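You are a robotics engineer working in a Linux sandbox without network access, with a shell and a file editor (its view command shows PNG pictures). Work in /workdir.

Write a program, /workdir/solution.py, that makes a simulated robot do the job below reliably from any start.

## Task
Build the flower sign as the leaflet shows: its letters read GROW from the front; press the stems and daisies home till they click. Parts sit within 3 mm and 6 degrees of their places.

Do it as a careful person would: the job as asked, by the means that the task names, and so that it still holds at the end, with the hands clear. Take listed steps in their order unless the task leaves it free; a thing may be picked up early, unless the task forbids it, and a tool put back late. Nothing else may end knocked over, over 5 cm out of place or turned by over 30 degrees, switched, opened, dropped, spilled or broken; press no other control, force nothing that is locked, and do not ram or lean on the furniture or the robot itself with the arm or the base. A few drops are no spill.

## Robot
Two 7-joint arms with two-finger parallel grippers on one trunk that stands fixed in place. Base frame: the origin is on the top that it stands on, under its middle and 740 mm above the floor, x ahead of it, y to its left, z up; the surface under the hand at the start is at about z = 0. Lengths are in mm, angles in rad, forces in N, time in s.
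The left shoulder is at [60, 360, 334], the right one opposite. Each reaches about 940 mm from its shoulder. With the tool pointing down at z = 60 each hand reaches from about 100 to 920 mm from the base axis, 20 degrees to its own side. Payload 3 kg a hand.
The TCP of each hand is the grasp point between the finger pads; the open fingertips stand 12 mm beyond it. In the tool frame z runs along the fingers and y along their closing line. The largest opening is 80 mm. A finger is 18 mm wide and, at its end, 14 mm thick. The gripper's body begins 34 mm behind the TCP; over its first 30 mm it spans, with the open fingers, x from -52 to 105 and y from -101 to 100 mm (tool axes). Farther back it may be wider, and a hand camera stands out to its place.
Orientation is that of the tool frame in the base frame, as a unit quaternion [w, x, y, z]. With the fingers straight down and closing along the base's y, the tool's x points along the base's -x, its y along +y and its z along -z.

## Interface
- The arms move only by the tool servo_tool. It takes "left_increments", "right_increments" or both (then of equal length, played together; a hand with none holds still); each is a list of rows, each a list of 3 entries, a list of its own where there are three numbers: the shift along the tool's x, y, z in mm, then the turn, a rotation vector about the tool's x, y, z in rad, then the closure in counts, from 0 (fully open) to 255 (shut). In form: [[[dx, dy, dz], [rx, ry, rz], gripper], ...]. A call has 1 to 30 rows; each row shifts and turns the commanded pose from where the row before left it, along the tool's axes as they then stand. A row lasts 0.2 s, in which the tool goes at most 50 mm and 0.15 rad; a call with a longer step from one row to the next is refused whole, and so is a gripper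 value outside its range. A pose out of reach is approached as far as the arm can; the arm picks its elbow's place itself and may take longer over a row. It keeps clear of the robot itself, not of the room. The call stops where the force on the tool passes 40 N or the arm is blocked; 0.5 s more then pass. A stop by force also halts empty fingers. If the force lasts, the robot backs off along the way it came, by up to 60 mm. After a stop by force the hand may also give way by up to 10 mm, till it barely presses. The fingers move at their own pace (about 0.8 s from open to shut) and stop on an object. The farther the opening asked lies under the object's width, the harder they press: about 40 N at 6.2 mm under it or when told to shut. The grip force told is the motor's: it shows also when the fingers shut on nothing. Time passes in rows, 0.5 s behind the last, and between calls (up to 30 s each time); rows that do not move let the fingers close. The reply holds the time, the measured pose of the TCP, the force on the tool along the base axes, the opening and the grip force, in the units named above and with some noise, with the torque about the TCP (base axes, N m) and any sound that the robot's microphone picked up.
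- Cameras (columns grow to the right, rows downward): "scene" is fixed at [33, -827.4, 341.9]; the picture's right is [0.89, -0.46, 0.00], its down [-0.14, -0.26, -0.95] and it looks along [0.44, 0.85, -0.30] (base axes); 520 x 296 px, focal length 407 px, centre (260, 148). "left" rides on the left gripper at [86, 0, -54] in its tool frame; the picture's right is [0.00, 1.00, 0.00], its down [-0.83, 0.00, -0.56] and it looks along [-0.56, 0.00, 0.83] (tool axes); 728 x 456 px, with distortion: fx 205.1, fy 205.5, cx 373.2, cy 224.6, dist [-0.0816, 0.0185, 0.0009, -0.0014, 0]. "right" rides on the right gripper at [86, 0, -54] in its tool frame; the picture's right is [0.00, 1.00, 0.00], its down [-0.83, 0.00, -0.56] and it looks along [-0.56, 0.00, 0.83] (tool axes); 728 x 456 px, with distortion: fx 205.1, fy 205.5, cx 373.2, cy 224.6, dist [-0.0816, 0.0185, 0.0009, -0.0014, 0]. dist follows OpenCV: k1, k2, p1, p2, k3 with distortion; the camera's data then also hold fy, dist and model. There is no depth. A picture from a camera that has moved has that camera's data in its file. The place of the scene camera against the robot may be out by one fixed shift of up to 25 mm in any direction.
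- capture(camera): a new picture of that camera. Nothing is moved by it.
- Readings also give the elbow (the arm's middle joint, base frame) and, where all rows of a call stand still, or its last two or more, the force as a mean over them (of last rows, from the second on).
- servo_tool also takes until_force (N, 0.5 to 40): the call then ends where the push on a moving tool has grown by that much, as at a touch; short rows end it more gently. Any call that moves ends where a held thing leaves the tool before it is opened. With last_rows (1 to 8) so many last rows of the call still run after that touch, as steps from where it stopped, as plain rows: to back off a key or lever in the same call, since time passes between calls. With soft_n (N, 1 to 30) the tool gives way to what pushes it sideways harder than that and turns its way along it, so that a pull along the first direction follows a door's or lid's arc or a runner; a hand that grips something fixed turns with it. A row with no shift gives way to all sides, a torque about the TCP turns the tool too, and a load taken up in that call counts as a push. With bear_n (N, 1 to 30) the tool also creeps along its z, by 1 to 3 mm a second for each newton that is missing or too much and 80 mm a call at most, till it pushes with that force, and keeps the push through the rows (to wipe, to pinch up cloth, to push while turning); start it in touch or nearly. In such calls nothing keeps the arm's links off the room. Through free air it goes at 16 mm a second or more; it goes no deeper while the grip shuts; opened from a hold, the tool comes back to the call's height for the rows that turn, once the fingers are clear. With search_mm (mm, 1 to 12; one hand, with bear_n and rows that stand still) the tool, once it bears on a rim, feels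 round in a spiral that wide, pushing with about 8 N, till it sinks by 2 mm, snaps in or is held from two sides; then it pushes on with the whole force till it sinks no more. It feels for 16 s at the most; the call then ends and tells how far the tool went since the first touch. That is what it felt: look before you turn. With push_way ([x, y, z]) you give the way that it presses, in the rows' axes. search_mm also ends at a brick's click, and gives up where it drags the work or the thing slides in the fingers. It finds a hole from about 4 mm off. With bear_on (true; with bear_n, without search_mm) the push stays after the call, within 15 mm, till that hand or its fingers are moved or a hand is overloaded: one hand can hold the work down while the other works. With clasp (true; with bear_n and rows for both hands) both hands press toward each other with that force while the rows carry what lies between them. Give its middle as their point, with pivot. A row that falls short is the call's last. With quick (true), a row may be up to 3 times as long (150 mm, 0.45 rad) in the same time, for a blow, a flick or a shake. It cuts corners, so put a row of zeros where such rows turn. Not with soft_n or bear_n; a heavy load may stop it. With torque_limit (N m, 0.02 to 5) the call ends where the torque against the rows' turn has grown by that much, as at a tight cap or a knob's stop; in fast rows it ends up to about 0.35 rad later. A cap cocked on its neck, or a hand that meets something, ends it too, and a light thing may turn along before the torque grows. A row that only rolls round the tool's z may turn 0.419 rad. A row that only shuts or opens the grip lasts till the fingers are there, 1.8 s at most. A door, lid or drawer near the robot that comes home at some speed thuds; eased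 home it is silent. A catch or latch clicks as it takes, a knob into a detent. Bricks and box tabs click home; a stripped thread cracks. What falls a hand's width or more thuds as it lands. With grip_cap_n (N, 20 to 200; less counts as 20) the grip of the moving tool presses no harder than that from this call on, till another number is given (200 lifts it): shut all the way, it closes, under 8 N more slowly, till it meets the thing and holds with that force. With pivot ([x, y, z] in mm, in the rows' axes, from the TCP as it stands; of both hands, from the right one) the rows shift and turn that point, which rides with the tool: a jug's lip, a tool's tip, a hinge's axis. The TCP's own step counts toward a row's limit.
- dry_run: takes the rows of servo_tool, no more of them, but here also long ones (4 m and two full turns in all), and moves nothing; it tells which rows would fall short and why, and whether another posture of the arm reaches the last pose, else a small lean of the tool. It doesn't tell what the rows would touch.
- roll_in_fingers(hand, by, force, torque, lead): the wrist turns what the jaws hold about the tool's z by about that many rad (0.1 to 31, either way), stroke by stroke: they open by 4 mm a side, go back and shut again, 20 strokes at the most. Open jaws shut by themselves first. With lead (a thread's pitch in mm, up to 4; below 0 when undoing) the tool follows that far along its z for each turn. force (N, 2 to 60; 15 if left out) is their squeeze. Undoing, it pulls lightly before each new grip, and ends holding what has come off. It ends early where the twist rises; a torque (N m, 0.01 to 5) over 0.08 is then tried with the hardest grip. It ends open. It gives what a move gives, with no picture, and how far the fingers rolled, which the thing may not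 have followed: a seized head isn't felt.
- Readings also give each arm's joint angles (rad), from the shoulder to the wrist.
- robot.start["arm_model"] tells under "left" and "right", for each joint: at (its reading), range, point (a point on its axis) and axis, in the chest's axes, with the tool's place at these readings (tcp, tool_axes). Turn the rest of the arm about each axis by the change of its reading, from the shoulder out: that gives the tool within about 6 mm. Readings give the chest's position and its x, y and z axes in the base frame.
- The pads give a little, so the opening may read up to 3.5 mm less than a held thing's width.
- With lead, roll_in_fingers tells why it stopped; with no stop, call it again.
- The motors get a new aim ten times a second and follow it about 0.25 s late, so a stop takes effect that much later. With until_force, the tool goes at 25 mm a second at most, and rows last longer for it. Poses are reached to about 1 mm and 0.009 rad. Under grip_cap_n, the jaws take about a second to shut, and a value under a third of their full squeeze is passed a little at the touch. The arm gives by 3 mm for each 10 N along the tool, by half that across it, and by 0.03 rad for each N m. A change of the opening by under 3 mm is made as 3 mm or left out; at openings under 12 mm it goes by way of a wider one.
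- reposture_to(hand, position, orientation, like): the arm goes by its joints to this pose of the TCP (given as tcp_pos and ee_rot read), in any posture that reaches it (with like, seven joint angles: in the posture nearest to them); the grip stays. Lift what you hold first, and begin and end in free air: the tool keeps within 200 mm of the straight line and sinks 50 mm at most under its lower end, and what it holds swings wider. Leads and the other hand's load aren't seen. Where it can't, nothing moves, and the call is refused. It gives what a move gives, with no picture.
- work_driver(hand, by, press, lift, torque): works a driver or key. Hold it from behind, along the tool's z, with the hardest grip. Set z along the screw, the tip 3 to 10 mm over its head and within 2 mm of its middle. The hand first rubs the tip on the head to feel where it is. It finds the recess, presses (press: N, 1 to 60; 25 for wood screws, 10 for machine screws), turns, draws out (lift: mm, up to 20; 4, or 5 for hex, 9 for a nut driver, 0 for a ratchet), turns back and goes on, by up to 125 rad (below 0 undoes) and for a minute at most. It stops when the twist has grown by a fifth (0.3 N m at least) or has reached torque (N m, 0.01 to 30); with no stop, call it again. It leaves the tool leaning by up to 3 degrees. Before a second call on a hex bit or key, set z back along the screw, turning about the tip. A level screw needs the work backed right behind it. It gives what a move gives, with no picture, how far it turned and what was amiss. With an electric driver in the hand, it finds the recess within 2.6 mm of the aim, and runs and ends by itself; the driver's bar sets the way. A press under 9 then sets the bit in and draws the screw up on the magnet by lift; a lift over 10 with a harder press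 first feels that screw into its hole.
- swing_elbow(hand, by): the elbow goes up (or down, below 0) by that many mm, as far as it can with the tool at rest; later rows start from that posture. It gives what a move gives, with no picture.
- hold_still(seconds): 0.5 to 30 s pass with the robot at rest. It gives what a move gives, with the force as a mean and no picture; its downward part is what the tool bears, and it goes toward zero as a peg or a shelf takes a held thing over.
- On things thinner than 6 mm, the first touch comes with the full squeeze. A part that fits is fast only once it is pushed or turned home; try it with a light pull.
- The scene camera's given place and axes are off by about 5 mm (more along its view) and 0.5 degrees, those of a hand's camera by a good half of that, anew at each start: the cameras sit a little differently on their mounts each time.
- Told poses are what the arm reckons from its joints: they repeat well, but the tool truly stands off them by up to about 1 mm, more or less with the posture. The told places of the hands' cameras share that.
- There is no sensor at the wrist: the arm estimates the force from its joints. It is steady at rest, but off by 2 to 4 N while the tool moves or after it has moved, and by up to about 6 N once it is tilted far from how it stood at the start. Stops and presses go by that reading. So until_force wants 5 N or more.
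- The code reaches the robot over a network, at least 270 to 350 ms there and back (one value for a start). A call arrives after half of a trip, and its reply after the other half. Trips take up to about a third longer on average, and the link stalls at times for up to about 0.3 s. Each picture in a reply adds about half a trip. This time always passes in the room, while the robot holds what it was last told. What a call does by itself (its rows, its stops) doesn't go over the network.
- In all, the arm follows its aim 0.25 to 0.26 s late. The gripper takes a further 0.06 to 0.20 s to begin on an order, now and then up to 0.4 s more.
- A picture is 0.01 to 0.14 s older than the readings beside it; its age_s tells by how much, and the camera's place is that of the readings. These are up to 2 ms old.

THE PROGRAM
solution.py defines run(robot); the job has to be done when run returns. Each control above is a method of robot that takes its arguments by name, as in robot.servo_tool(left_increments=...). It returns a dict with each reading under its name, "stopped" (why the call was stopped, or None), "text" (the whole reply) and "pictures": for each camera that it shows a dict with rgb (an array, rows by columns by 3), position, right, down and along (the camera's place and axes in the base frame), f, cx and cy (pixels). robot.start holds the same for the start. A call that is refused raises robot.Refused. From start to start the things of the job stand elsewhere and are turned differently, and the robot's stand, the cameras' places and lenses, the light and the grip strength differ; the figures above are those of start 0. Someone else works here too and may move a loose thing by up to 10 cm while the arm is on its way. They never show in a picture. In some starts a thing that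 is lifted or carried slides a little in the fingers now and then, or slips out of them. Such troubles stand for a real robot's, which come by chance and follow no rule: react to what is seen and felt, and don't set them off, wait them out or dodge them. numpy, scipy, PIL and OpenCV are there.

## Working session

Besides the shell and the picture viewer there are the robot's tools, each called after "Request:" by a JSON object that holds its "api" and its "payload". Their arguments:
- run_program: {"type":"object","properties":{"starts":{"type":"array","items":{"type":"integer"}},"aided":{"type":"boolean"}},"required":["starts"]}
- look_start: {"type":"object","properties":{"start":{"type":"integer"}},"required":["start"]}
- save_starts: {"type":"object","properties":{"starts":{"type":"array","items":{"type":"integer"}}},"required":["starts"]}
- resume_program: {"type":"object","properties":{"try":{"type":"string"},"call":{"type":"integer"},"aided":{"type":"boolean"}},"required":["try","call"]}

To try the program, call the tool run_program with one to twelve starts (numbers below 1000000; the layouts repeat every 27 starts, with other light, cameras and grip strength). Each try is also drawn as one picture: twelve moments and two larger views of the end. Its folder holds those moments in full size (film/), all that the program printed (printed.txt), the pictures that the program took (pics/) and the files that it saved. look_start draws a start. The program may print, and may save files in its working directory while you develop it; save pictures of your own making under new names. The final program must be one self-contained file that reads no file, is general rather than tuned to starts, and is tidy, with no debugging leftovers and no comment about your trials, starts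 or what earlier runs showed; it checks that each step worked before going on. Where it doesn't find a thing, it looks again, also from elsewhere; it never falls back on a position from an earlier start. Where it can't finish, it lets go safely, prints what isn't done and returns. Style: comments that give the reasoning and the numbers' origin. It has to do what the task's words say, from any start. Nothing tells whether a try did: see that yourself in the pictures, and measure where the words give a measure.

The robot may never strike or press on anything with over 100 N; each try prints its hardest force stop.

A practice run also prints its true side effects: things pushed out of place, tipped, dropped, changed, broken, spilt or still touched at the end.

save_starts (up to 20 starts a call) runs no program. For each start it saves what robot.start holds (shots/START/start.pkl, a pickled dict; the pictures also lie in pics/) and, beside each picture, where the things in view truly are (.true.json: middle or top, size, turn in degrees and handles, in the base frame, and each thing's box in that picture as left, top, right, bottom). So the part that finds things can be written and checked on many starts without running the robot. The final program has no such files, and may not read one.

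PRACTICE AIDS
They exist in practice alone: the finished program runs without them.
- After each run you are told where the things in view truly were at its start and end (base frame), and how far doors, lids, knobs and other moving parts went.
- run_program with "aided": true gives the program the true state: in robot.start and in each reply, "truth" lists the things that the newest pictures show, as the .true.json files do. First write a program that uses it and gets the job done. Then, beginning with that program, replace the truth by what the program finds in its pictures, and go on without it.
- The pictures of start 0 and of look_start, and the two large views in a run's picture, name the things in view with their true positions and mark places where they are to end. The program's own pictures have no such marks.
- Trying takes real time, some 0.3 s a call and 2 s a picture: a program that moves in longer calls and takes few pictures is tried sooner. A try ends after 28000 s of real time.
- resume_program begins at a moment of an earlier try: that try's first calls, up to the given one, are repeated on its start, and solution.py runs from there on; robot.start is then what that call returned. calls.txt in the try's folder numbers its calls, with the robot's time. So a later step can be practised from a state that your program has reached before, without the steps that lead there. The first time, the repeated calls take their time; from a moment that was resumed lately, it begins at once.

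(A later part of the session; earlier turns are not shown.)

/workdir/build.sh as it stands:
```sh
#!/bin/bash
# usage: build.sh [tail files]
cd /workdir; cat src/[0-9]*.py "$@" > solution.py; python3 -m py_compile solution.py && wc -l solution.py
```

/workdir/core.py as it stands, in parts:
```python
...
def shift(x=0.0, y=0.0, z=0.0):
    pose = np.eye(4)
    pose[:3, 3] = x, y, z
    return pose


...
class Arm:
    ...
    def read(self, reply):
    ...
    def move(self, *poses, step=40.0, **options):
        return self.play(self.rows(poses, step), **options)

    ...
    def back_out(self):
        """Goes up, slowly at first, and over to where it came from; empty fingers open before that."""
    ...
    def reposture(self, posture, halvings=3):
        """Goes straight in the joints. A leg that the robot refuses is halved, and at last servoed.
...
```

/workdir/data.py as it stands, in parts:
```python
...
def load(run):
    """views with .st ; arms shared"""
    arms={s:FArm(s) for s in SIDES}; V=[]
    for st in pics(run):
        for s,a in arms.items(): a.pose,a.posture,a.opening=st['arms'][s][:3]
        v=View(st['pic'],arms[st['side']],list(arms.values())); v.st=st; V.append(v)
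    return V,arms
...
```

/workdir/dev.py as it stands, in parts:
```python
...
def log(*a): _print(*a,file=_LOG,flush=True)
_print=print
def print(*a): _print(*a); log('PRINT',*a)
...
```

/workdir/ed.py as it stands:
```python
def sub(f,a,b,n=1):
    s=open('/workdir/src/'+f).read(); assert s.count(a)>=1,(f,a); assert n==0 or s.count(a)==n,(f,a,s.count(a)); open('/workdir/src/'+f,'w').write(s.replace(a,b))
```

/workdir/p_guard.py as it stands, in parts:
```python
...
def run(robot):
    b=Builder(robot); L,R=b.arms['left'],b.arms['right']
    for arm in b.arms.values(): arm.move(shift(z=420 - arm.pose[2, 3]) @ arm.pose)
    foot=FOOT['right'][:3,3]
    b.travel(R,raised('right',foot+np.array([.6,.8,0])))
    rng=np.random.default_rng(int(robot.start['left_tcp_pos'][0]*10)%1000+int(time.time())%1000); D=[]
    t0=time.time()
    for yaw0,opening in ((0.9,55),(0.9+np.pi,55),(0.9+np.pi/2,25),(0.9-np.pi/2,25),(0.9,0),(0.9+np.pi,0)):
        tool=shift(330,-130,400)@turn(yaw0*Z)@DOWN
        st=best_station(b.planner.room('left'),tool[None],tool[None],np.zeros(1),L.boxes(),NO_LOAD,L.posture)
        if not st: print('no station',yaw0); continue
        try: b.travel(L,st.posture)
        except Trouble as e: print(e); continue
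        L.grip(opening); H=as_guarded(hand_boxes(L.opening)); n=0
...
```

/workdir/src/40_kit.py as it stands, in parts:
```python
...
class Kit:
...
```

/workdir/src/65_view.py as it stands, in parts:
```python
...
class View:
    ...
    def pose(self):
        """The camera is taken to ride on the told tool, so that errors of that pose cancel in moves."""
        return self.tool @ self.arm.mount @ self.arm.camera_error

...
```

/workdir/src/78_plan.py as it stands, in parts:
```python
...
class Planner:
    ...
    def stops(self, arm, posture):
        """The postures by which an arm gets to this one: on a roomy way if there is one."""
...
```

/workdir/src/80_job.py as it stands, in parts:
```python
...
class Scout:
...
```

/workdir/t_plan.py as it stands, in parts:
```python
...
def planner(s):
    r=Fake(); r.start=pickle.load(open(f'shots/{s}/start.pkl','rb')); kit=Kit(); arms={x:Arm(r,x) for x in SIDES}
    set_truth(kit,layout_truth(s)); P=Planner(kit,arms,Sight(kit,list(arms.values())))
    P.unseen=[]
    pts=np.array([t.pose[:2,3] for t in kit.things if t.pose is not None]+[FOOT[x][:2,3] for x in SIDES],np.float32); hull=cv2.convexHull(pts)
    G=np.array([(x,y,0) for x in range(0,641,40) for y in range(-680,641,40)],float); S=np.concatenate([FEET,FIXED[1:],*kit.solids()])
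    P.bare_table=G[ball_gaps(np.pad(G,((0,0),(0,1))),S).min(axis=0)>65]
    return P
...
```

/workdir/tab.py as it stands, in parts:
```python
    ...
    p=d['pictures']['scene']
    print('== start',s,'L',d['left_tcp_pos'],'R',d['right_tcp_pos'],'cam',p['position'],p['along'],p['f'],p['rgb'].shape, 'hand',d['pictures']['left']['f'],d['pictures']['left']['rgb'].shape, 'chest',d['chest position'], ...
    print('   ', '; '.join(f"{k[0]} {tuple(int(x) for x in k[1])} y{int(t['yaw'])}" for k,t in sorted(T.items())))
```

```bash
cd /workdir; cat src/60_arm.py src/75_sight.py
```

```text
# --------------------------------------------------------------------------------------------
# One arm: its readings and its moves.
# --------------------------------------------------------------------------------------------

class Arm:
    def __init__(self, robot, side):
        self.robot, self.side = robot, side
        self.closure = 0
        self.part = None  # what the fingers hold
        self.hold = self.gripped = None  # its pose in the tool frame: now, and when it came to rest there
        self.way_out = None  # while it is down at work: the opening and the hover pose with which it came
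        self.clicked = False  # whether a click was heard since the part was taken
        self.read(robot.start)
        picture = robot.start["pictures"][side]
        axes = np.column_stack([picture["right"], picture["down"], picture["along"]])
        self.mount = inv(self.pose) @ shift(*picture["position"]) @ turn(Rotation.from_matrix(axes).as_rotvec())
        self.camera_error = np.eye(4)  # from where the camera is told to sit to where it sits
        self.cast = np.array([0.08, -0.06])  # the chroma of grey in its pictures

    def read(self, reply):
        w, x, y, z = reply[self.side + "_ee_rot"]
        self.pose = shift(*reply[self.side + "_tcp_pos"]) @ turn(Rotation.from_quat([x, y, z, w]).as_rotvec())
        self.posture = np.array(reply[self.side + "_joint angles"], float)
        self.opening = reply[self.side + "_grip_width"]
        self.clicked |= any(sound in str(reply.get("heard")) for sound in ("snap", "click"))
        if self.part is not None and (self.opening < 3 or "left the tool" in str(reply["stopped"])):
            part = self.give_up_part()
            part.lose()
            raise Trouble(f"the {part.name} slipped out of the fingers")
        return reply

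    def give_up_part(self):
        part, self.part = self.part, None
        part.pose = self.pose @ self.hold
        return part

    def boxes(self):
        load = [] if self.part is None else [self.hold @ self.part.solids]
        return np.concatenate([hand_boxes(self.opening)] + load)

    def rows(self, poses, step=40.0):
        """Rows for straight moves through the poses, from where the tool is measured to be."""
        rows, here = [], self.pose
        for pose in poses:
            distance, angle = apart(here, pose)
            count = int(max(distance / step, angle / 0.12)) + 1
            for part in 1 / np.arange(count, 0, -1):
                there = between(here, pose, part)
                change = inv(here) @ there
                rows.append([change[:3, 3].tolist(), turn_vector(change).tolist(), self.closure])
                here = there
        return rows

    def still(self, count):
        return [[[0.0] * 3, [0.0] * 3, self.closure]] * count

    def play(self, rows, **options):
        for first in range(0, len(rows), 30):
            reply = self.read(self.robot.servo_tool(**{self.side + "_increments": rows[first:first + 30]}, **options))
            if reply["stopped"]:
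                break
        return reply

    def move(self, *poses, step=40.0, **options):
        return self.play(self.rows(poses, step), **options)

    def glide(self, *poses):
        """Straight moves near things that should touch nothing."""
        stopped = self.move(*poses, step=20, until_force=12)["stopped"]
        distance, angle = apart(self.pose, poses[-1])
        if stopped or distance > 3 or angle > 0.04:
            raise Trouble(f"the {self.side} hand ended {distance:.0f} mm from its aim ({stopped or 'with no stop'})")

    def can_move(self, *poses):
        rows = self.rows(poses, 15.0)
        reply = self.robot.dry_run(**{self.side + "_increments": rows if len(rows) <= 30 else self.rows(poses)})
        return not any("fall short" in key for key in reply)

    def grip(self, opening):
        closure = int(round(255 * (1 - min(opening, 80) / 80)))
        if closure != self.closure:
            self.closure = closure
            self.play(self.still(1))

    def back_out(self):
        """Goes up, slowly at first, and over to where it came from; empty fingers open before that."""
        if self.way_out is not None:
            opening, hover = self.way_out
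            if self.part is None:
                self.grip(opening)
            rise = hover[2, 3] - self.pose[2, 3]
            self.move(*[shift(z=up) @ self.pose for up in (4, 12, 24) if up < rise], shift(z=rise) @ self.pose,
                      shift(*hover[:3, 3] - self.pose[:3, 3]) @ self.pose, step=25)
            self.way_out = None

    def reposture(self, posture, halvings=3):
        """Goes straight in the joints. A leg that the robot refuses is halved, and at last servoed.

        Returns whether the arm kept to the planned postures, as the servo places the elbow itself.
        """
        pose = tool_pose(self.side, posture)
        x, y, z, w = Rotation.from_matrix(pose[:3, :3]).as_quat()
        try:
            reply = self.read(self.robot.reposture_to(hand=self.side, position=pose[:3, 3].tolist(),
                                                      orientation=[w, x, y, z], like=posture.tolist()))
        except self.robot.Refused as refusal:
            if halvings:
                return all(self.reposture(stop, halvings - 1) for stop in ((self.posture + posture) / 2, posture))
            if not self.can_move(pose):
                raise Trouble(f"the {self.side} arm's move was refused: {refusal}")
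            reply = self.move(pose, step=20)
        if reply["stopped"]:
            raise Trouble(f"the {self.side} arm was stopped on its way: {reply['stopped']}")
        return np.abs(self.posture - posture).max() < 0.25


# --------------------------------------------------------------------------------------------
# Knowing where the things are.
# --------------------------------------------------------------------------------------------

# A true pose has a match of 0.3 to 0.7, as not every edge has contrast; a wrong one under 0.2.
FOUND, CLEARLY_FOUND = 0.23, 0.38
FLAT, FREE = np.array([1.0, 1, 0, 0, 0, 1]), np.ones(6)
RESTING = np.array([8, 8, 0.3, 0.015, 0.015, 0.2])  # a part leans a little in its holder
STANDING = np.array([25, 25, 0.01, 1e-4, 1e-4, 0.5])
# A thing that was measured before is amended by little, so that one poor picture does not spoil that.
UNMOVED, NUDGED = np.array([[0.7, 0.7, 0.01, 1e-4, 1e-4, 0.004], [4, 4, 0.01, 1e-4, 1e-4, 0.025]])
ANYHOW = np.array([8, 8, 8, 0.3, 0.3, 0.3])
# Between flat pads a part can only slide along them and pitch about the closing line (tool axes).
HELD = np.array([0.8, 0.15, 0.3, 0.005, 0.012, 0.005])
# A stem's distance is hard to see before it is taken, and a daisy may be turned any way.
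HELD_SLACK = {"stem": [0.7, 0, 0, 0, 0.013, 0], "daisy": [0, 0, 0, 0, 0, 0.1]}
SLID = np.array([5, 0.3, 5, 0.02, 0.3, 0.02])
# How a thing that stands still may seem to have moved, from the errors of the told tool pose.
SEEMING = np.array([1.5, 1.5, 0.5, 0.002, 0.002, 0.005])
NEAR_REACHES = (14, 7, 4, 2)
NOTHING = Fit(None, 0.0, 0, None)


def best_of(fits):
    return max(fits, key=lambda found: found.match, default=NOTHING)


def kept_unless_beaten(kept, other):
    return other if other.match > 1.1 * kept.match + 0.02 else kept


class Sight:
    def __init__(self, kit, arms):
        self.kit, self.arms = kit, arms

    def solids(self, *but):
        for arm in self.arms:
            if arm.part is not None:
                arm.part.pose = arm.pose @ arm.hold
        for part in self.kit.parts:
            if part.fitted and self.kit.plinth.pose is not None:
                part.pose = self.kit.plinth.pose @ part.seat
        return self.kit.solids(but=but)

    def looks(self, thing):
        """The shapes that tell a thing, each with what may hide it. Where little shows of the plinth, its parts help."""
        yield thing.shape, self.solids(thing)
        borne = tuple(part for part in self.kit.letters + self.kit.stems if part.fitted)
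        if thing is self.kit.plinth and borne:
            yield self.kit.sign_with(borne), self.solids(thing, *borne)

    def fit(self, thing, pose, views, spreads, reaches=None, **options):
        """A fit whose match is marked down where few lines back it, or where it is free to tilt."""
        reaches, best = reaches or ((8, 4, 2) if isinstance(thing, Part) else (20, 12, 7, 4, 2)), None
        for shape, solids in self.looks(thing):
            if best is None or best.match < CLEARLY_FOUND:
                found = fit(shape, pose, views, solids, spreads, reaches, **options)
                found = found._replace(match=found.match * min(1, found.length / 60) * (0.88 if spreads is ANYHOW else 1))
                best = best_of([best or found, found])
        if isinstance(thing, Part):  # one that nearly lies on the table does so exactly
            distance, angle = apart(best.pose, thing.rested(best.pose))
            best = best._replace(pose=thing.rested(best.pose)) if distance < 4 and angle < 0.07 else best
        return best

    def find(self, thing, views, near=None, radius=np.inf):
        """The best fit that the pictures offer for the thing. Its own pose is not used."""
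        # A stem would readily fit the edges of the other one, so that is given a wide berth.
        others = [part.pose @ column(20, part.length) for part in self.kit.stems if thing in self.kit.stems
                  and part is not thing and part.pose is not None]
        hiding = list(self.looks(thing))[-1][1]
        solids = np.concatenate([FEET, FIXED, *hiding, *others])

        def is_possible(poses):
            middles = poses[:, :3] @ [*thing.shape.middle, 1]
            free = ball_gaps(np.pad(middles, ((0, 0), (0, 1))), solids).min(axis=0) > 2
            within = (middles[:, 0] > -130) & (middles[:, 0] < 720) & (np.abs(middles[:, 1]) < 1000)
            return free & within & (near is None or norm((middles - near)[:, :2]) < radius)

        def best_from(poses, spreads):
            fits = [self.fit(thing, pose @ twin, views, spreads) for pose in poses for twin in thing.twins]
            return best_of(found for found in fits if is_possible(found.pose[None])[0])

        search = ColourSearch(thing.shape, views, hiding, is_possible)
        stages = [(thing.rests, FLAT, STANDING)]
        if isinstance(thing, Part):
            # It stands as it should, has fallen onto the table, or lies on or against something.
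            on_top = [shift(z=up) @ rest for rest in thing.rests for up in (0, (HOLDER_TOP + PLINTH_TOP) / 2)]
            stages = [([rest], FLAT, RESTING) for rest in thing.rests] + [(on_top, FREE, ANYHOW)]
        results = []
        for rests, freedom, spreads in stages:
            best = best_from(search.climb(search.seeds(np.array(rests), 900), freedom, 5), spreads)
            # Colour places a thing only roughly, and the fit may then have caught the wrong edges.
            for step in (0.2, 0.15, 0.1):
                if 0.5 * FOUND < best.match < 1.15 * CLEARLY_FOUND:
                    best = best_of([best, best_from(search.jostled([best.pose] * (6 // len(thing.twins)), freedom, step), spreads)])
            results.append(best)
            if results[0].match > CLEARLY_FOUND and thing.last_pose is None:  # untouched, and standing as it should
                break
        return best_of(results)

    def calibrate(self, views):
        """Finds the plinth, and from it and the pads where the cameras sit. Returns whether it did."""
        plinth = self.kit.plinth
        plinth.pose = self.find(plinth, views).pose
        if plinth.pose is not None:
            calibrate(self.arms, views, self.kit, [plinth], (16, 10, 6, 3, 2, 2))
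            found = best_of(self.fit(plinth, plinth.pose @ twin, views, STANDING, (3, 2)) for twin in plinth.twins)
            plinth.pose = found.pose if found.match > CLEARLY_FOUND else None
        return plinth.pose is not None

    def find_lost(self, views):
        """Looks for all that has no pose, the plainest things first."""
        kit = self.kit
        # The holders look alike, and the W is nearly as blue as the table: they need a hint.
        hints = {kit.letter_holder: (kit.letters, 75), kit.flower_holder: (kit.stems, 75), kit.letters[3]: (kit.letters, 150)}
        for thing in [kit.leaflet, kit.plinth, *kit.letters[:3], *kit.stems, *hints, *kit.pots, *kit.daisies]:
            near, radius = None, np.inf
            if thing in hints:
                loose = [part.middle() for part in hints[thing][0] if part.pose is not None and not part.fitted]
                if thing.last_pose is not None:
                    near, radius = thing.middle(), 250
                elif loose:
                    near, radius = np.mean(loose, axis=0), hints[thing][1]
            if thing.pose is None and (near is not None or thing not in hints):
                found = self.find(thing, views, near, radius)
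                if isinstance(thing, Part) and thing.last_pose is not None and kit.plinth.pose is not None:
                    found = best_of([found, self.fit_at_seat(thing, views)])  # it may have slipped into its place
                if found.match > FOUND:
                    thing.pose, thing.inspected = found.pose, False

    def refit(self, thing, views):
        """The fit from where the thing is thought to be."""
        if not isinstance(thing, Part):
            return kept_unless_beaten(*(self.fit(thing, thing.pose, views, spreads, NEAR_REACHES) for spreads in (UNMOVED, NUDGED)))
        twins = thing.twins if thing in self.kit.daisies else [np.eye(4)]
        return best_of(self.fit(thing, thing.pose @ twin, views, RESTING, NEAR_REACHES) for twin in twins)

    def confirm(self, thing, view):
        """Measures anew where a thing is. If it has moved, so may others: it is then given as lost."""
        found = self.refit(thing, [view])
        if found.match < FOUND or norm(apply(found.pose, thing.shape.middle) - thing.middle()) > 8:
            thing.lose()
            raise Trouble(f"the {thing.name} does not show at its place")
        thing.pose = found.pose

    def lose_moved(self, views):
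        """Has those things lost that should show in the pictures, and don't do so at their place."""
        held = [arm.part for arm in self.arms]
        for thing in self.kit.things:
            if thing.pose is not None and thing not in held and not getattr(thing, "fitted", False):
                found = self.refit(thing, views)
                moved_by = norm(apply(found.pose, thing.shape.middle) - thing.middle())
                if found.length > 60 and (found.match < 0.8 * FOUND or moved_by > 4 + 0.06 * thing.shape.radius):
                    thing.lose()

    def from_here(self, thing, view):
        """A thing's pose as one picture has it, taking on the error of the told tool pose there."""
        found = self.fit(thing, thing.pose, [view], SEEMING, (7, 4, 2), held=True)
        return found.pose if found.match > FOUND else thing.pose

    def slide_of_stem(self, arm, view):
        """How far the held stem has slid along itself, by where its green ends; its long edges don't tell that."""
        stem, pose = arm.part, view.tool @ arm.gripped
        heights, slides = np.arange(-30, stem.length + 30, 0.5), np.arange(-25, 25.1, 0.5)[:, None]
        to_eye = unit(apply(inv(pose), view.pose[:3, 3]) * [1, 1, 0])
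        points = apply(pose, heights[:, None] * Z + STEM_RADIUS * to_eye)
        pixels, eye = view.pixels(points), view.pose[:3, 3]
        shown = view.frames(pixels) & (view.free_range(unit(points - eye), []) > norm(points - eye))
        # Red against green is -0.47 on the stem, and over -0.17 on its tip and on most of what is behind it.
        green = np.clip(-10 * (chroma(sample(view.rgb, pixels))[:, 0] - view.cast[0] + 0.2), -1, 1)
        gains = ((heights > slides) & (heights < slides + stem.length - TIP_LENGTH)) @ (green * shown * norm(np.gradient(pixels, axis=0)))
        return slides[np.argmax(gains - 0.15 * np.abs(slides[:, 0])), 0]

    def measure_hold(self, arm, view):
        """Measures how the part sits in the fingers. Returns whether it showed there at all.

        One picture tells the distance poorly, so the hold is taken to be as it was gripped, with
        small amends, unless it has plainly slid.
        """
        part = arm.part
        slide = self.slide_of_stem(arm, view) if part.kind == "stem" else 0
        if abs(slide) > 2.5:
            arm.hold = arm.gripped = arm.gripped @ shift(z=slide)
        frame = view.tool @ turn(np.arctan2(arm.hold[0, 2], arm.hold[2, 2]) * Y)  # z along the part
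        twins, slack = part.twins if part.kind == "daisy" else spins(1), HELD_SLACK.get(part.kind, 0)

        def fit_from(spreads, slide=0.0, pitch=0.0):
            starts = view.tool @ shift(z=slide) @ turn(pitch * Y) @ arm.gripped @ twins
            return best_of(fit(part.shape, start, [view], self.solids(part), spreads + slack, NEAR_REACHES, frame, held=True)
                           for start in starts)

        kept, slid = fit_from(HELD), fit_from(SLID)
        if max(kept.match, slid.match) < CLEARLY_FOUND:
            slid = best_of([slid] + [fit_from(SLID, slide, pitch) for slide in (0, 8) for pitch in np.linspace(-1, 1, 10)])
        found = kept_unless_beaten(kept, slid)
        if found.match > FOUND:
            arm.hold = inv(view.tool) @ found.pose
            arm.gripped = arm.hold if found is slid else arm.gripped
        return found.match > FOUND

    def fit_at_seat(self, part, views):
        """The fit at a part's seat. A letter is taken to face the wrong way only if that fits clearly better."""
        spreads = [1.5, 1.5, 1.5, 0.03, 0.03, 0.03 if part.kind == "letter" else 0.15]
        right, *turned = (self.fit(part, self.kit.plinth.pose @ part.seat @ twin, views, spreads, (6, 3, 2)) for twin in part.twins)
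        return best_of([right] + [found for found in turned if part.kind != "letter" or found.match > 1.15 * right.match])

    def is_seated(self, part, pose, within=3.0):
        """By the task's measure: within 3 mm and 6 degrees of its place."""
        seat = self.kit.plinth.pose @ part.seat
        distance, angle = apart(nearest(seat @ part.spins, pose), pose)
        tilt = np.arccos(min(1, pose[2, 2]))
        return distance < within and (angle if part.kind == "letter" else tilt) < np.radians(6)

    def shows_seated(self, part, views):
        found = self.fit_at_seat(part, views)
        return found.match > FOUND and self.is_seated(part, found.pose)

    def bare_table(self, views):
        """Points of the table top round which the pictures show nothing else for a hand's width."""
        points = np.array([(x, y, 0.0) for x in range(0, 700, 40) for y in range(-880, 900, 40)])
        patch = np.concatenate([spins(16) @ [radius, 0, 0, 0] for radius in (0, 15, 30, 45, 60)])[:, :3]
        bare = np.zeros(len(points), bool)
        for view in views:
            pixels = view.pixels(points[:, None] + patch)
            bare |= np.all(view.frames(pixels) & (sample(view.colour_maps[COLOUR_NUMBER["table"]], pixels) > 40), axis=1)
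        return points[bare]
```

```bash
cd /workdir; python3 - <<'E'
from ed import sub
sub('75_sight.py',"if abs(slide) > 2.5:","if abs(slide) > 3:")
import pickle,glob
for s in (111,115,119,122):
    d=pickle.load(open(glob.glob(f'runs/031_start{s}')[0]+'/start.pkl','rb')); print(s,d['left_tcp_pos'],d['right_tcp_pos'])
E
ls runs | tail -15; grep -h "slipped\|left the tool" runs/031*/log.txt | cut -c1-330 | head; grep -h END runs/031*/log.txt
```

```text
111 [445.8, 500.4, 354.9] [656.6, -44.8, 287.9]
115 [411.8, 547.0, 270.8] [557.7, 50.0, 274.9]
119 [570.7, 310.1, 338.4] [535.0, -122.5, 291.3]
122 [565.6, 285.3, 349.9] [658.0, -161.5, 349.0]
030_start7
030_start88
031_start111
031_start115
031_start118
031_start119
031_start122
031_start123
031_start124
031_start127
031_start129
031_start130
031_start131
031_start134
032_start115
  #69 230.2 repos {'hand': 'left'} [514.9 443.9 420. ] F [-0.8 -1.4  3.4] w 0.0 22.8 q [ 0.22 -0.16 -0.37  1.97 -0.05  1.56  0.17] dq 0.37 {'stopped': 'stopped (left hand): the held thing left the tool; the commanded pose is now the measured one', 'heard': 'thud', 'stopped (left hand)': 'the held thing left the tool; the command
PRINT Setback: the W slipped out of the fingers
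  #120 368.0 servo {'left_increments': 5} [676.5 461.  111.3] F [-0.6  0.4  0.4] w 0.0 23.3 q [-0.68  1.01  0.76  1.31 -0.54  1.6  -2.86]  {'stopped': 'stopped in row 5 (left hand): the held thing left the tool; the commanded pose is now the measured one'}
PRINT Setback: the W slipped out of the fingers
  #71 216.4 servo {'right_increments': 5} [358.9 402.7 131.9] F [-0.4 -1.8  0.9] w 0.0 16.7 q [ 1.07  1.05  0.18  1.   -0.01  0.91 -0.64]  {'stopped': 'stopped in row 5 (right hand): the held thing left the tool; the commanded pose is now the measured one'}
PRINT Setback: the G slipped out of the fingers
  #131 347.9 servo {'left_increments': 6} [278.  486.8 131.6] F [-1.9 -0.9  0.7] w 0.0 16.7 q [-1.7  -0.63  1.13  2.96  1.08  1.15  0.26]  {'stopped': 'stopped in row 5 (left hand): the held thing left the tool; the commanded pose is now the measured one'}
PRINT Setback: the O slipped out of the fingers
  #304 609.7 servo {'right_increments': 5} [ 423.  -525.4   73.9] F [ 1.5 -1.9  0.1] w 0.0 23.4 q [-0.12  0.24 -0.09  2.6  -1.34  0.78 -0.43]  {'stopped': 'stopped in row 5 (right hand): the held thing left the tool; the commanded pose is now the measured one'}
PRINT Setback: the pot for the short stem slipped out of the fingers
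END real 2477 cpu 153 clock 1252 calls 656 pics 87
END real 2889 cpu 535 clock 2020 calls 806 pics 196
END real 1692 cpu 138 clock 816 calls 404 pics 81
END real 1550 cpu 205 clock 755 calls 344 pics 74
END real 1719 cpu 282 clock 878 calls 351 pics 77
END real 1920 cpu 174 clock 955 calls 460 pics 83
END real 1781 cpu 127 clock 824 calls 434 pics 82
END real 1851 cpu 154 clock 896 calls 444 pics 84
END real 1675 cpu 129 clock 753 calls 404 pics 80
END real 1739 cpu 141 clock 827 calls 420 pics 86
END real 1713 cpu 141 clock 835 calls 419 pics 85
END real 1745 cpu 147 clock 846 calls 412 pics 86
```

```bash
cd /workdir; cat > p_drop.py <<'E'
# ---- practice only: let parts fall, to exercise the recovery ----
_NODROP={(445.8,500.4),(411.8,547.0),(570.7,310.1),(565.6,285.3)}
_DROPS={}
_run2=run
def run(robot):
    p=robot.start['left_tcp_pos']
    if not any(abs(p[0]-a)<0.5 and abs(p[1]-b)<0.5 for a,b in _NODROP):
        rng=np.random.default_rng(int(abs(p[0]*1000+p[1]*10))); kit=Kit()
        for group in (kit.letters,kit.stems+kit.stems+kit.pots+kit.daisies):
            _DROPS[group[rng.integers(len(group))].name]=(rng.choice(['lift','travel']),rng.uniform(0.2,0.7))
    log('DROPS',_DROPS); _print('drops',{k:str(v[0]) for k,v in _DROPS.items()})
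    _run2(robot)
def _drop(arm):
    log('=== DROP',arm.part.name,arm.pose[:3,3]); del _DROPS[arm.part.name]
    key=arm.side+'_increments'; c=int(255*(1-min(80,arm.opening+16)/80))
    arm.robot.servo_tool(**{key:[[[0,0,0],[0,0,0],c]]*5})
    arm.read(arm.robot.servo_tool(**{key:[[[0,0,0],[0,0,0],255]]*7}))
_bo=Arm.back_out
def _back_out(arm):
    if arm.part is not None and arm.way_out is not None and _DROPS.get(arm.part.name,[0])[0]=='lift':
        rise=arm.way_out[1][2,3]-arm.pose[2,3]
        arm.move(*[shift(z=up)@arm.pose for up in (4,12,24,min(45,rise))],step=25); _drop(arm)
    _bo(arm)
Arm.back_out=_back_out
_tr=Scout.travel
def _travel(self,arm,posture):
    if arm.part is not None and _DROPS.get(arm.part.name,[0])[0]=='travel':
        arm.back_out(); stops=[arm.posture]+self.planner.stops(arm,posture); f=_DROPS[arm.part.name][1]*(len(stops)-1); i=int(f)
        for stop in stops[1:i+1]+[stops[i]+(stops[i+1]-stops[i])*(f-i)]: arm.reposture(stop)
        _drop(arm)
    _tr(self,arm,posture)
Scout.travel=_travel
E
./build.sh dev.py p_drop.py
(OMP_NUM_THREADS=1 nice -n 19 python3 t_plan.py 3,4,5,6,8,9,10,11,12,13,15,16,17,18,19,20,21,22,24,25,26 > o3.txt 2>&1 &)
```

```text
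2419 solution.py
```

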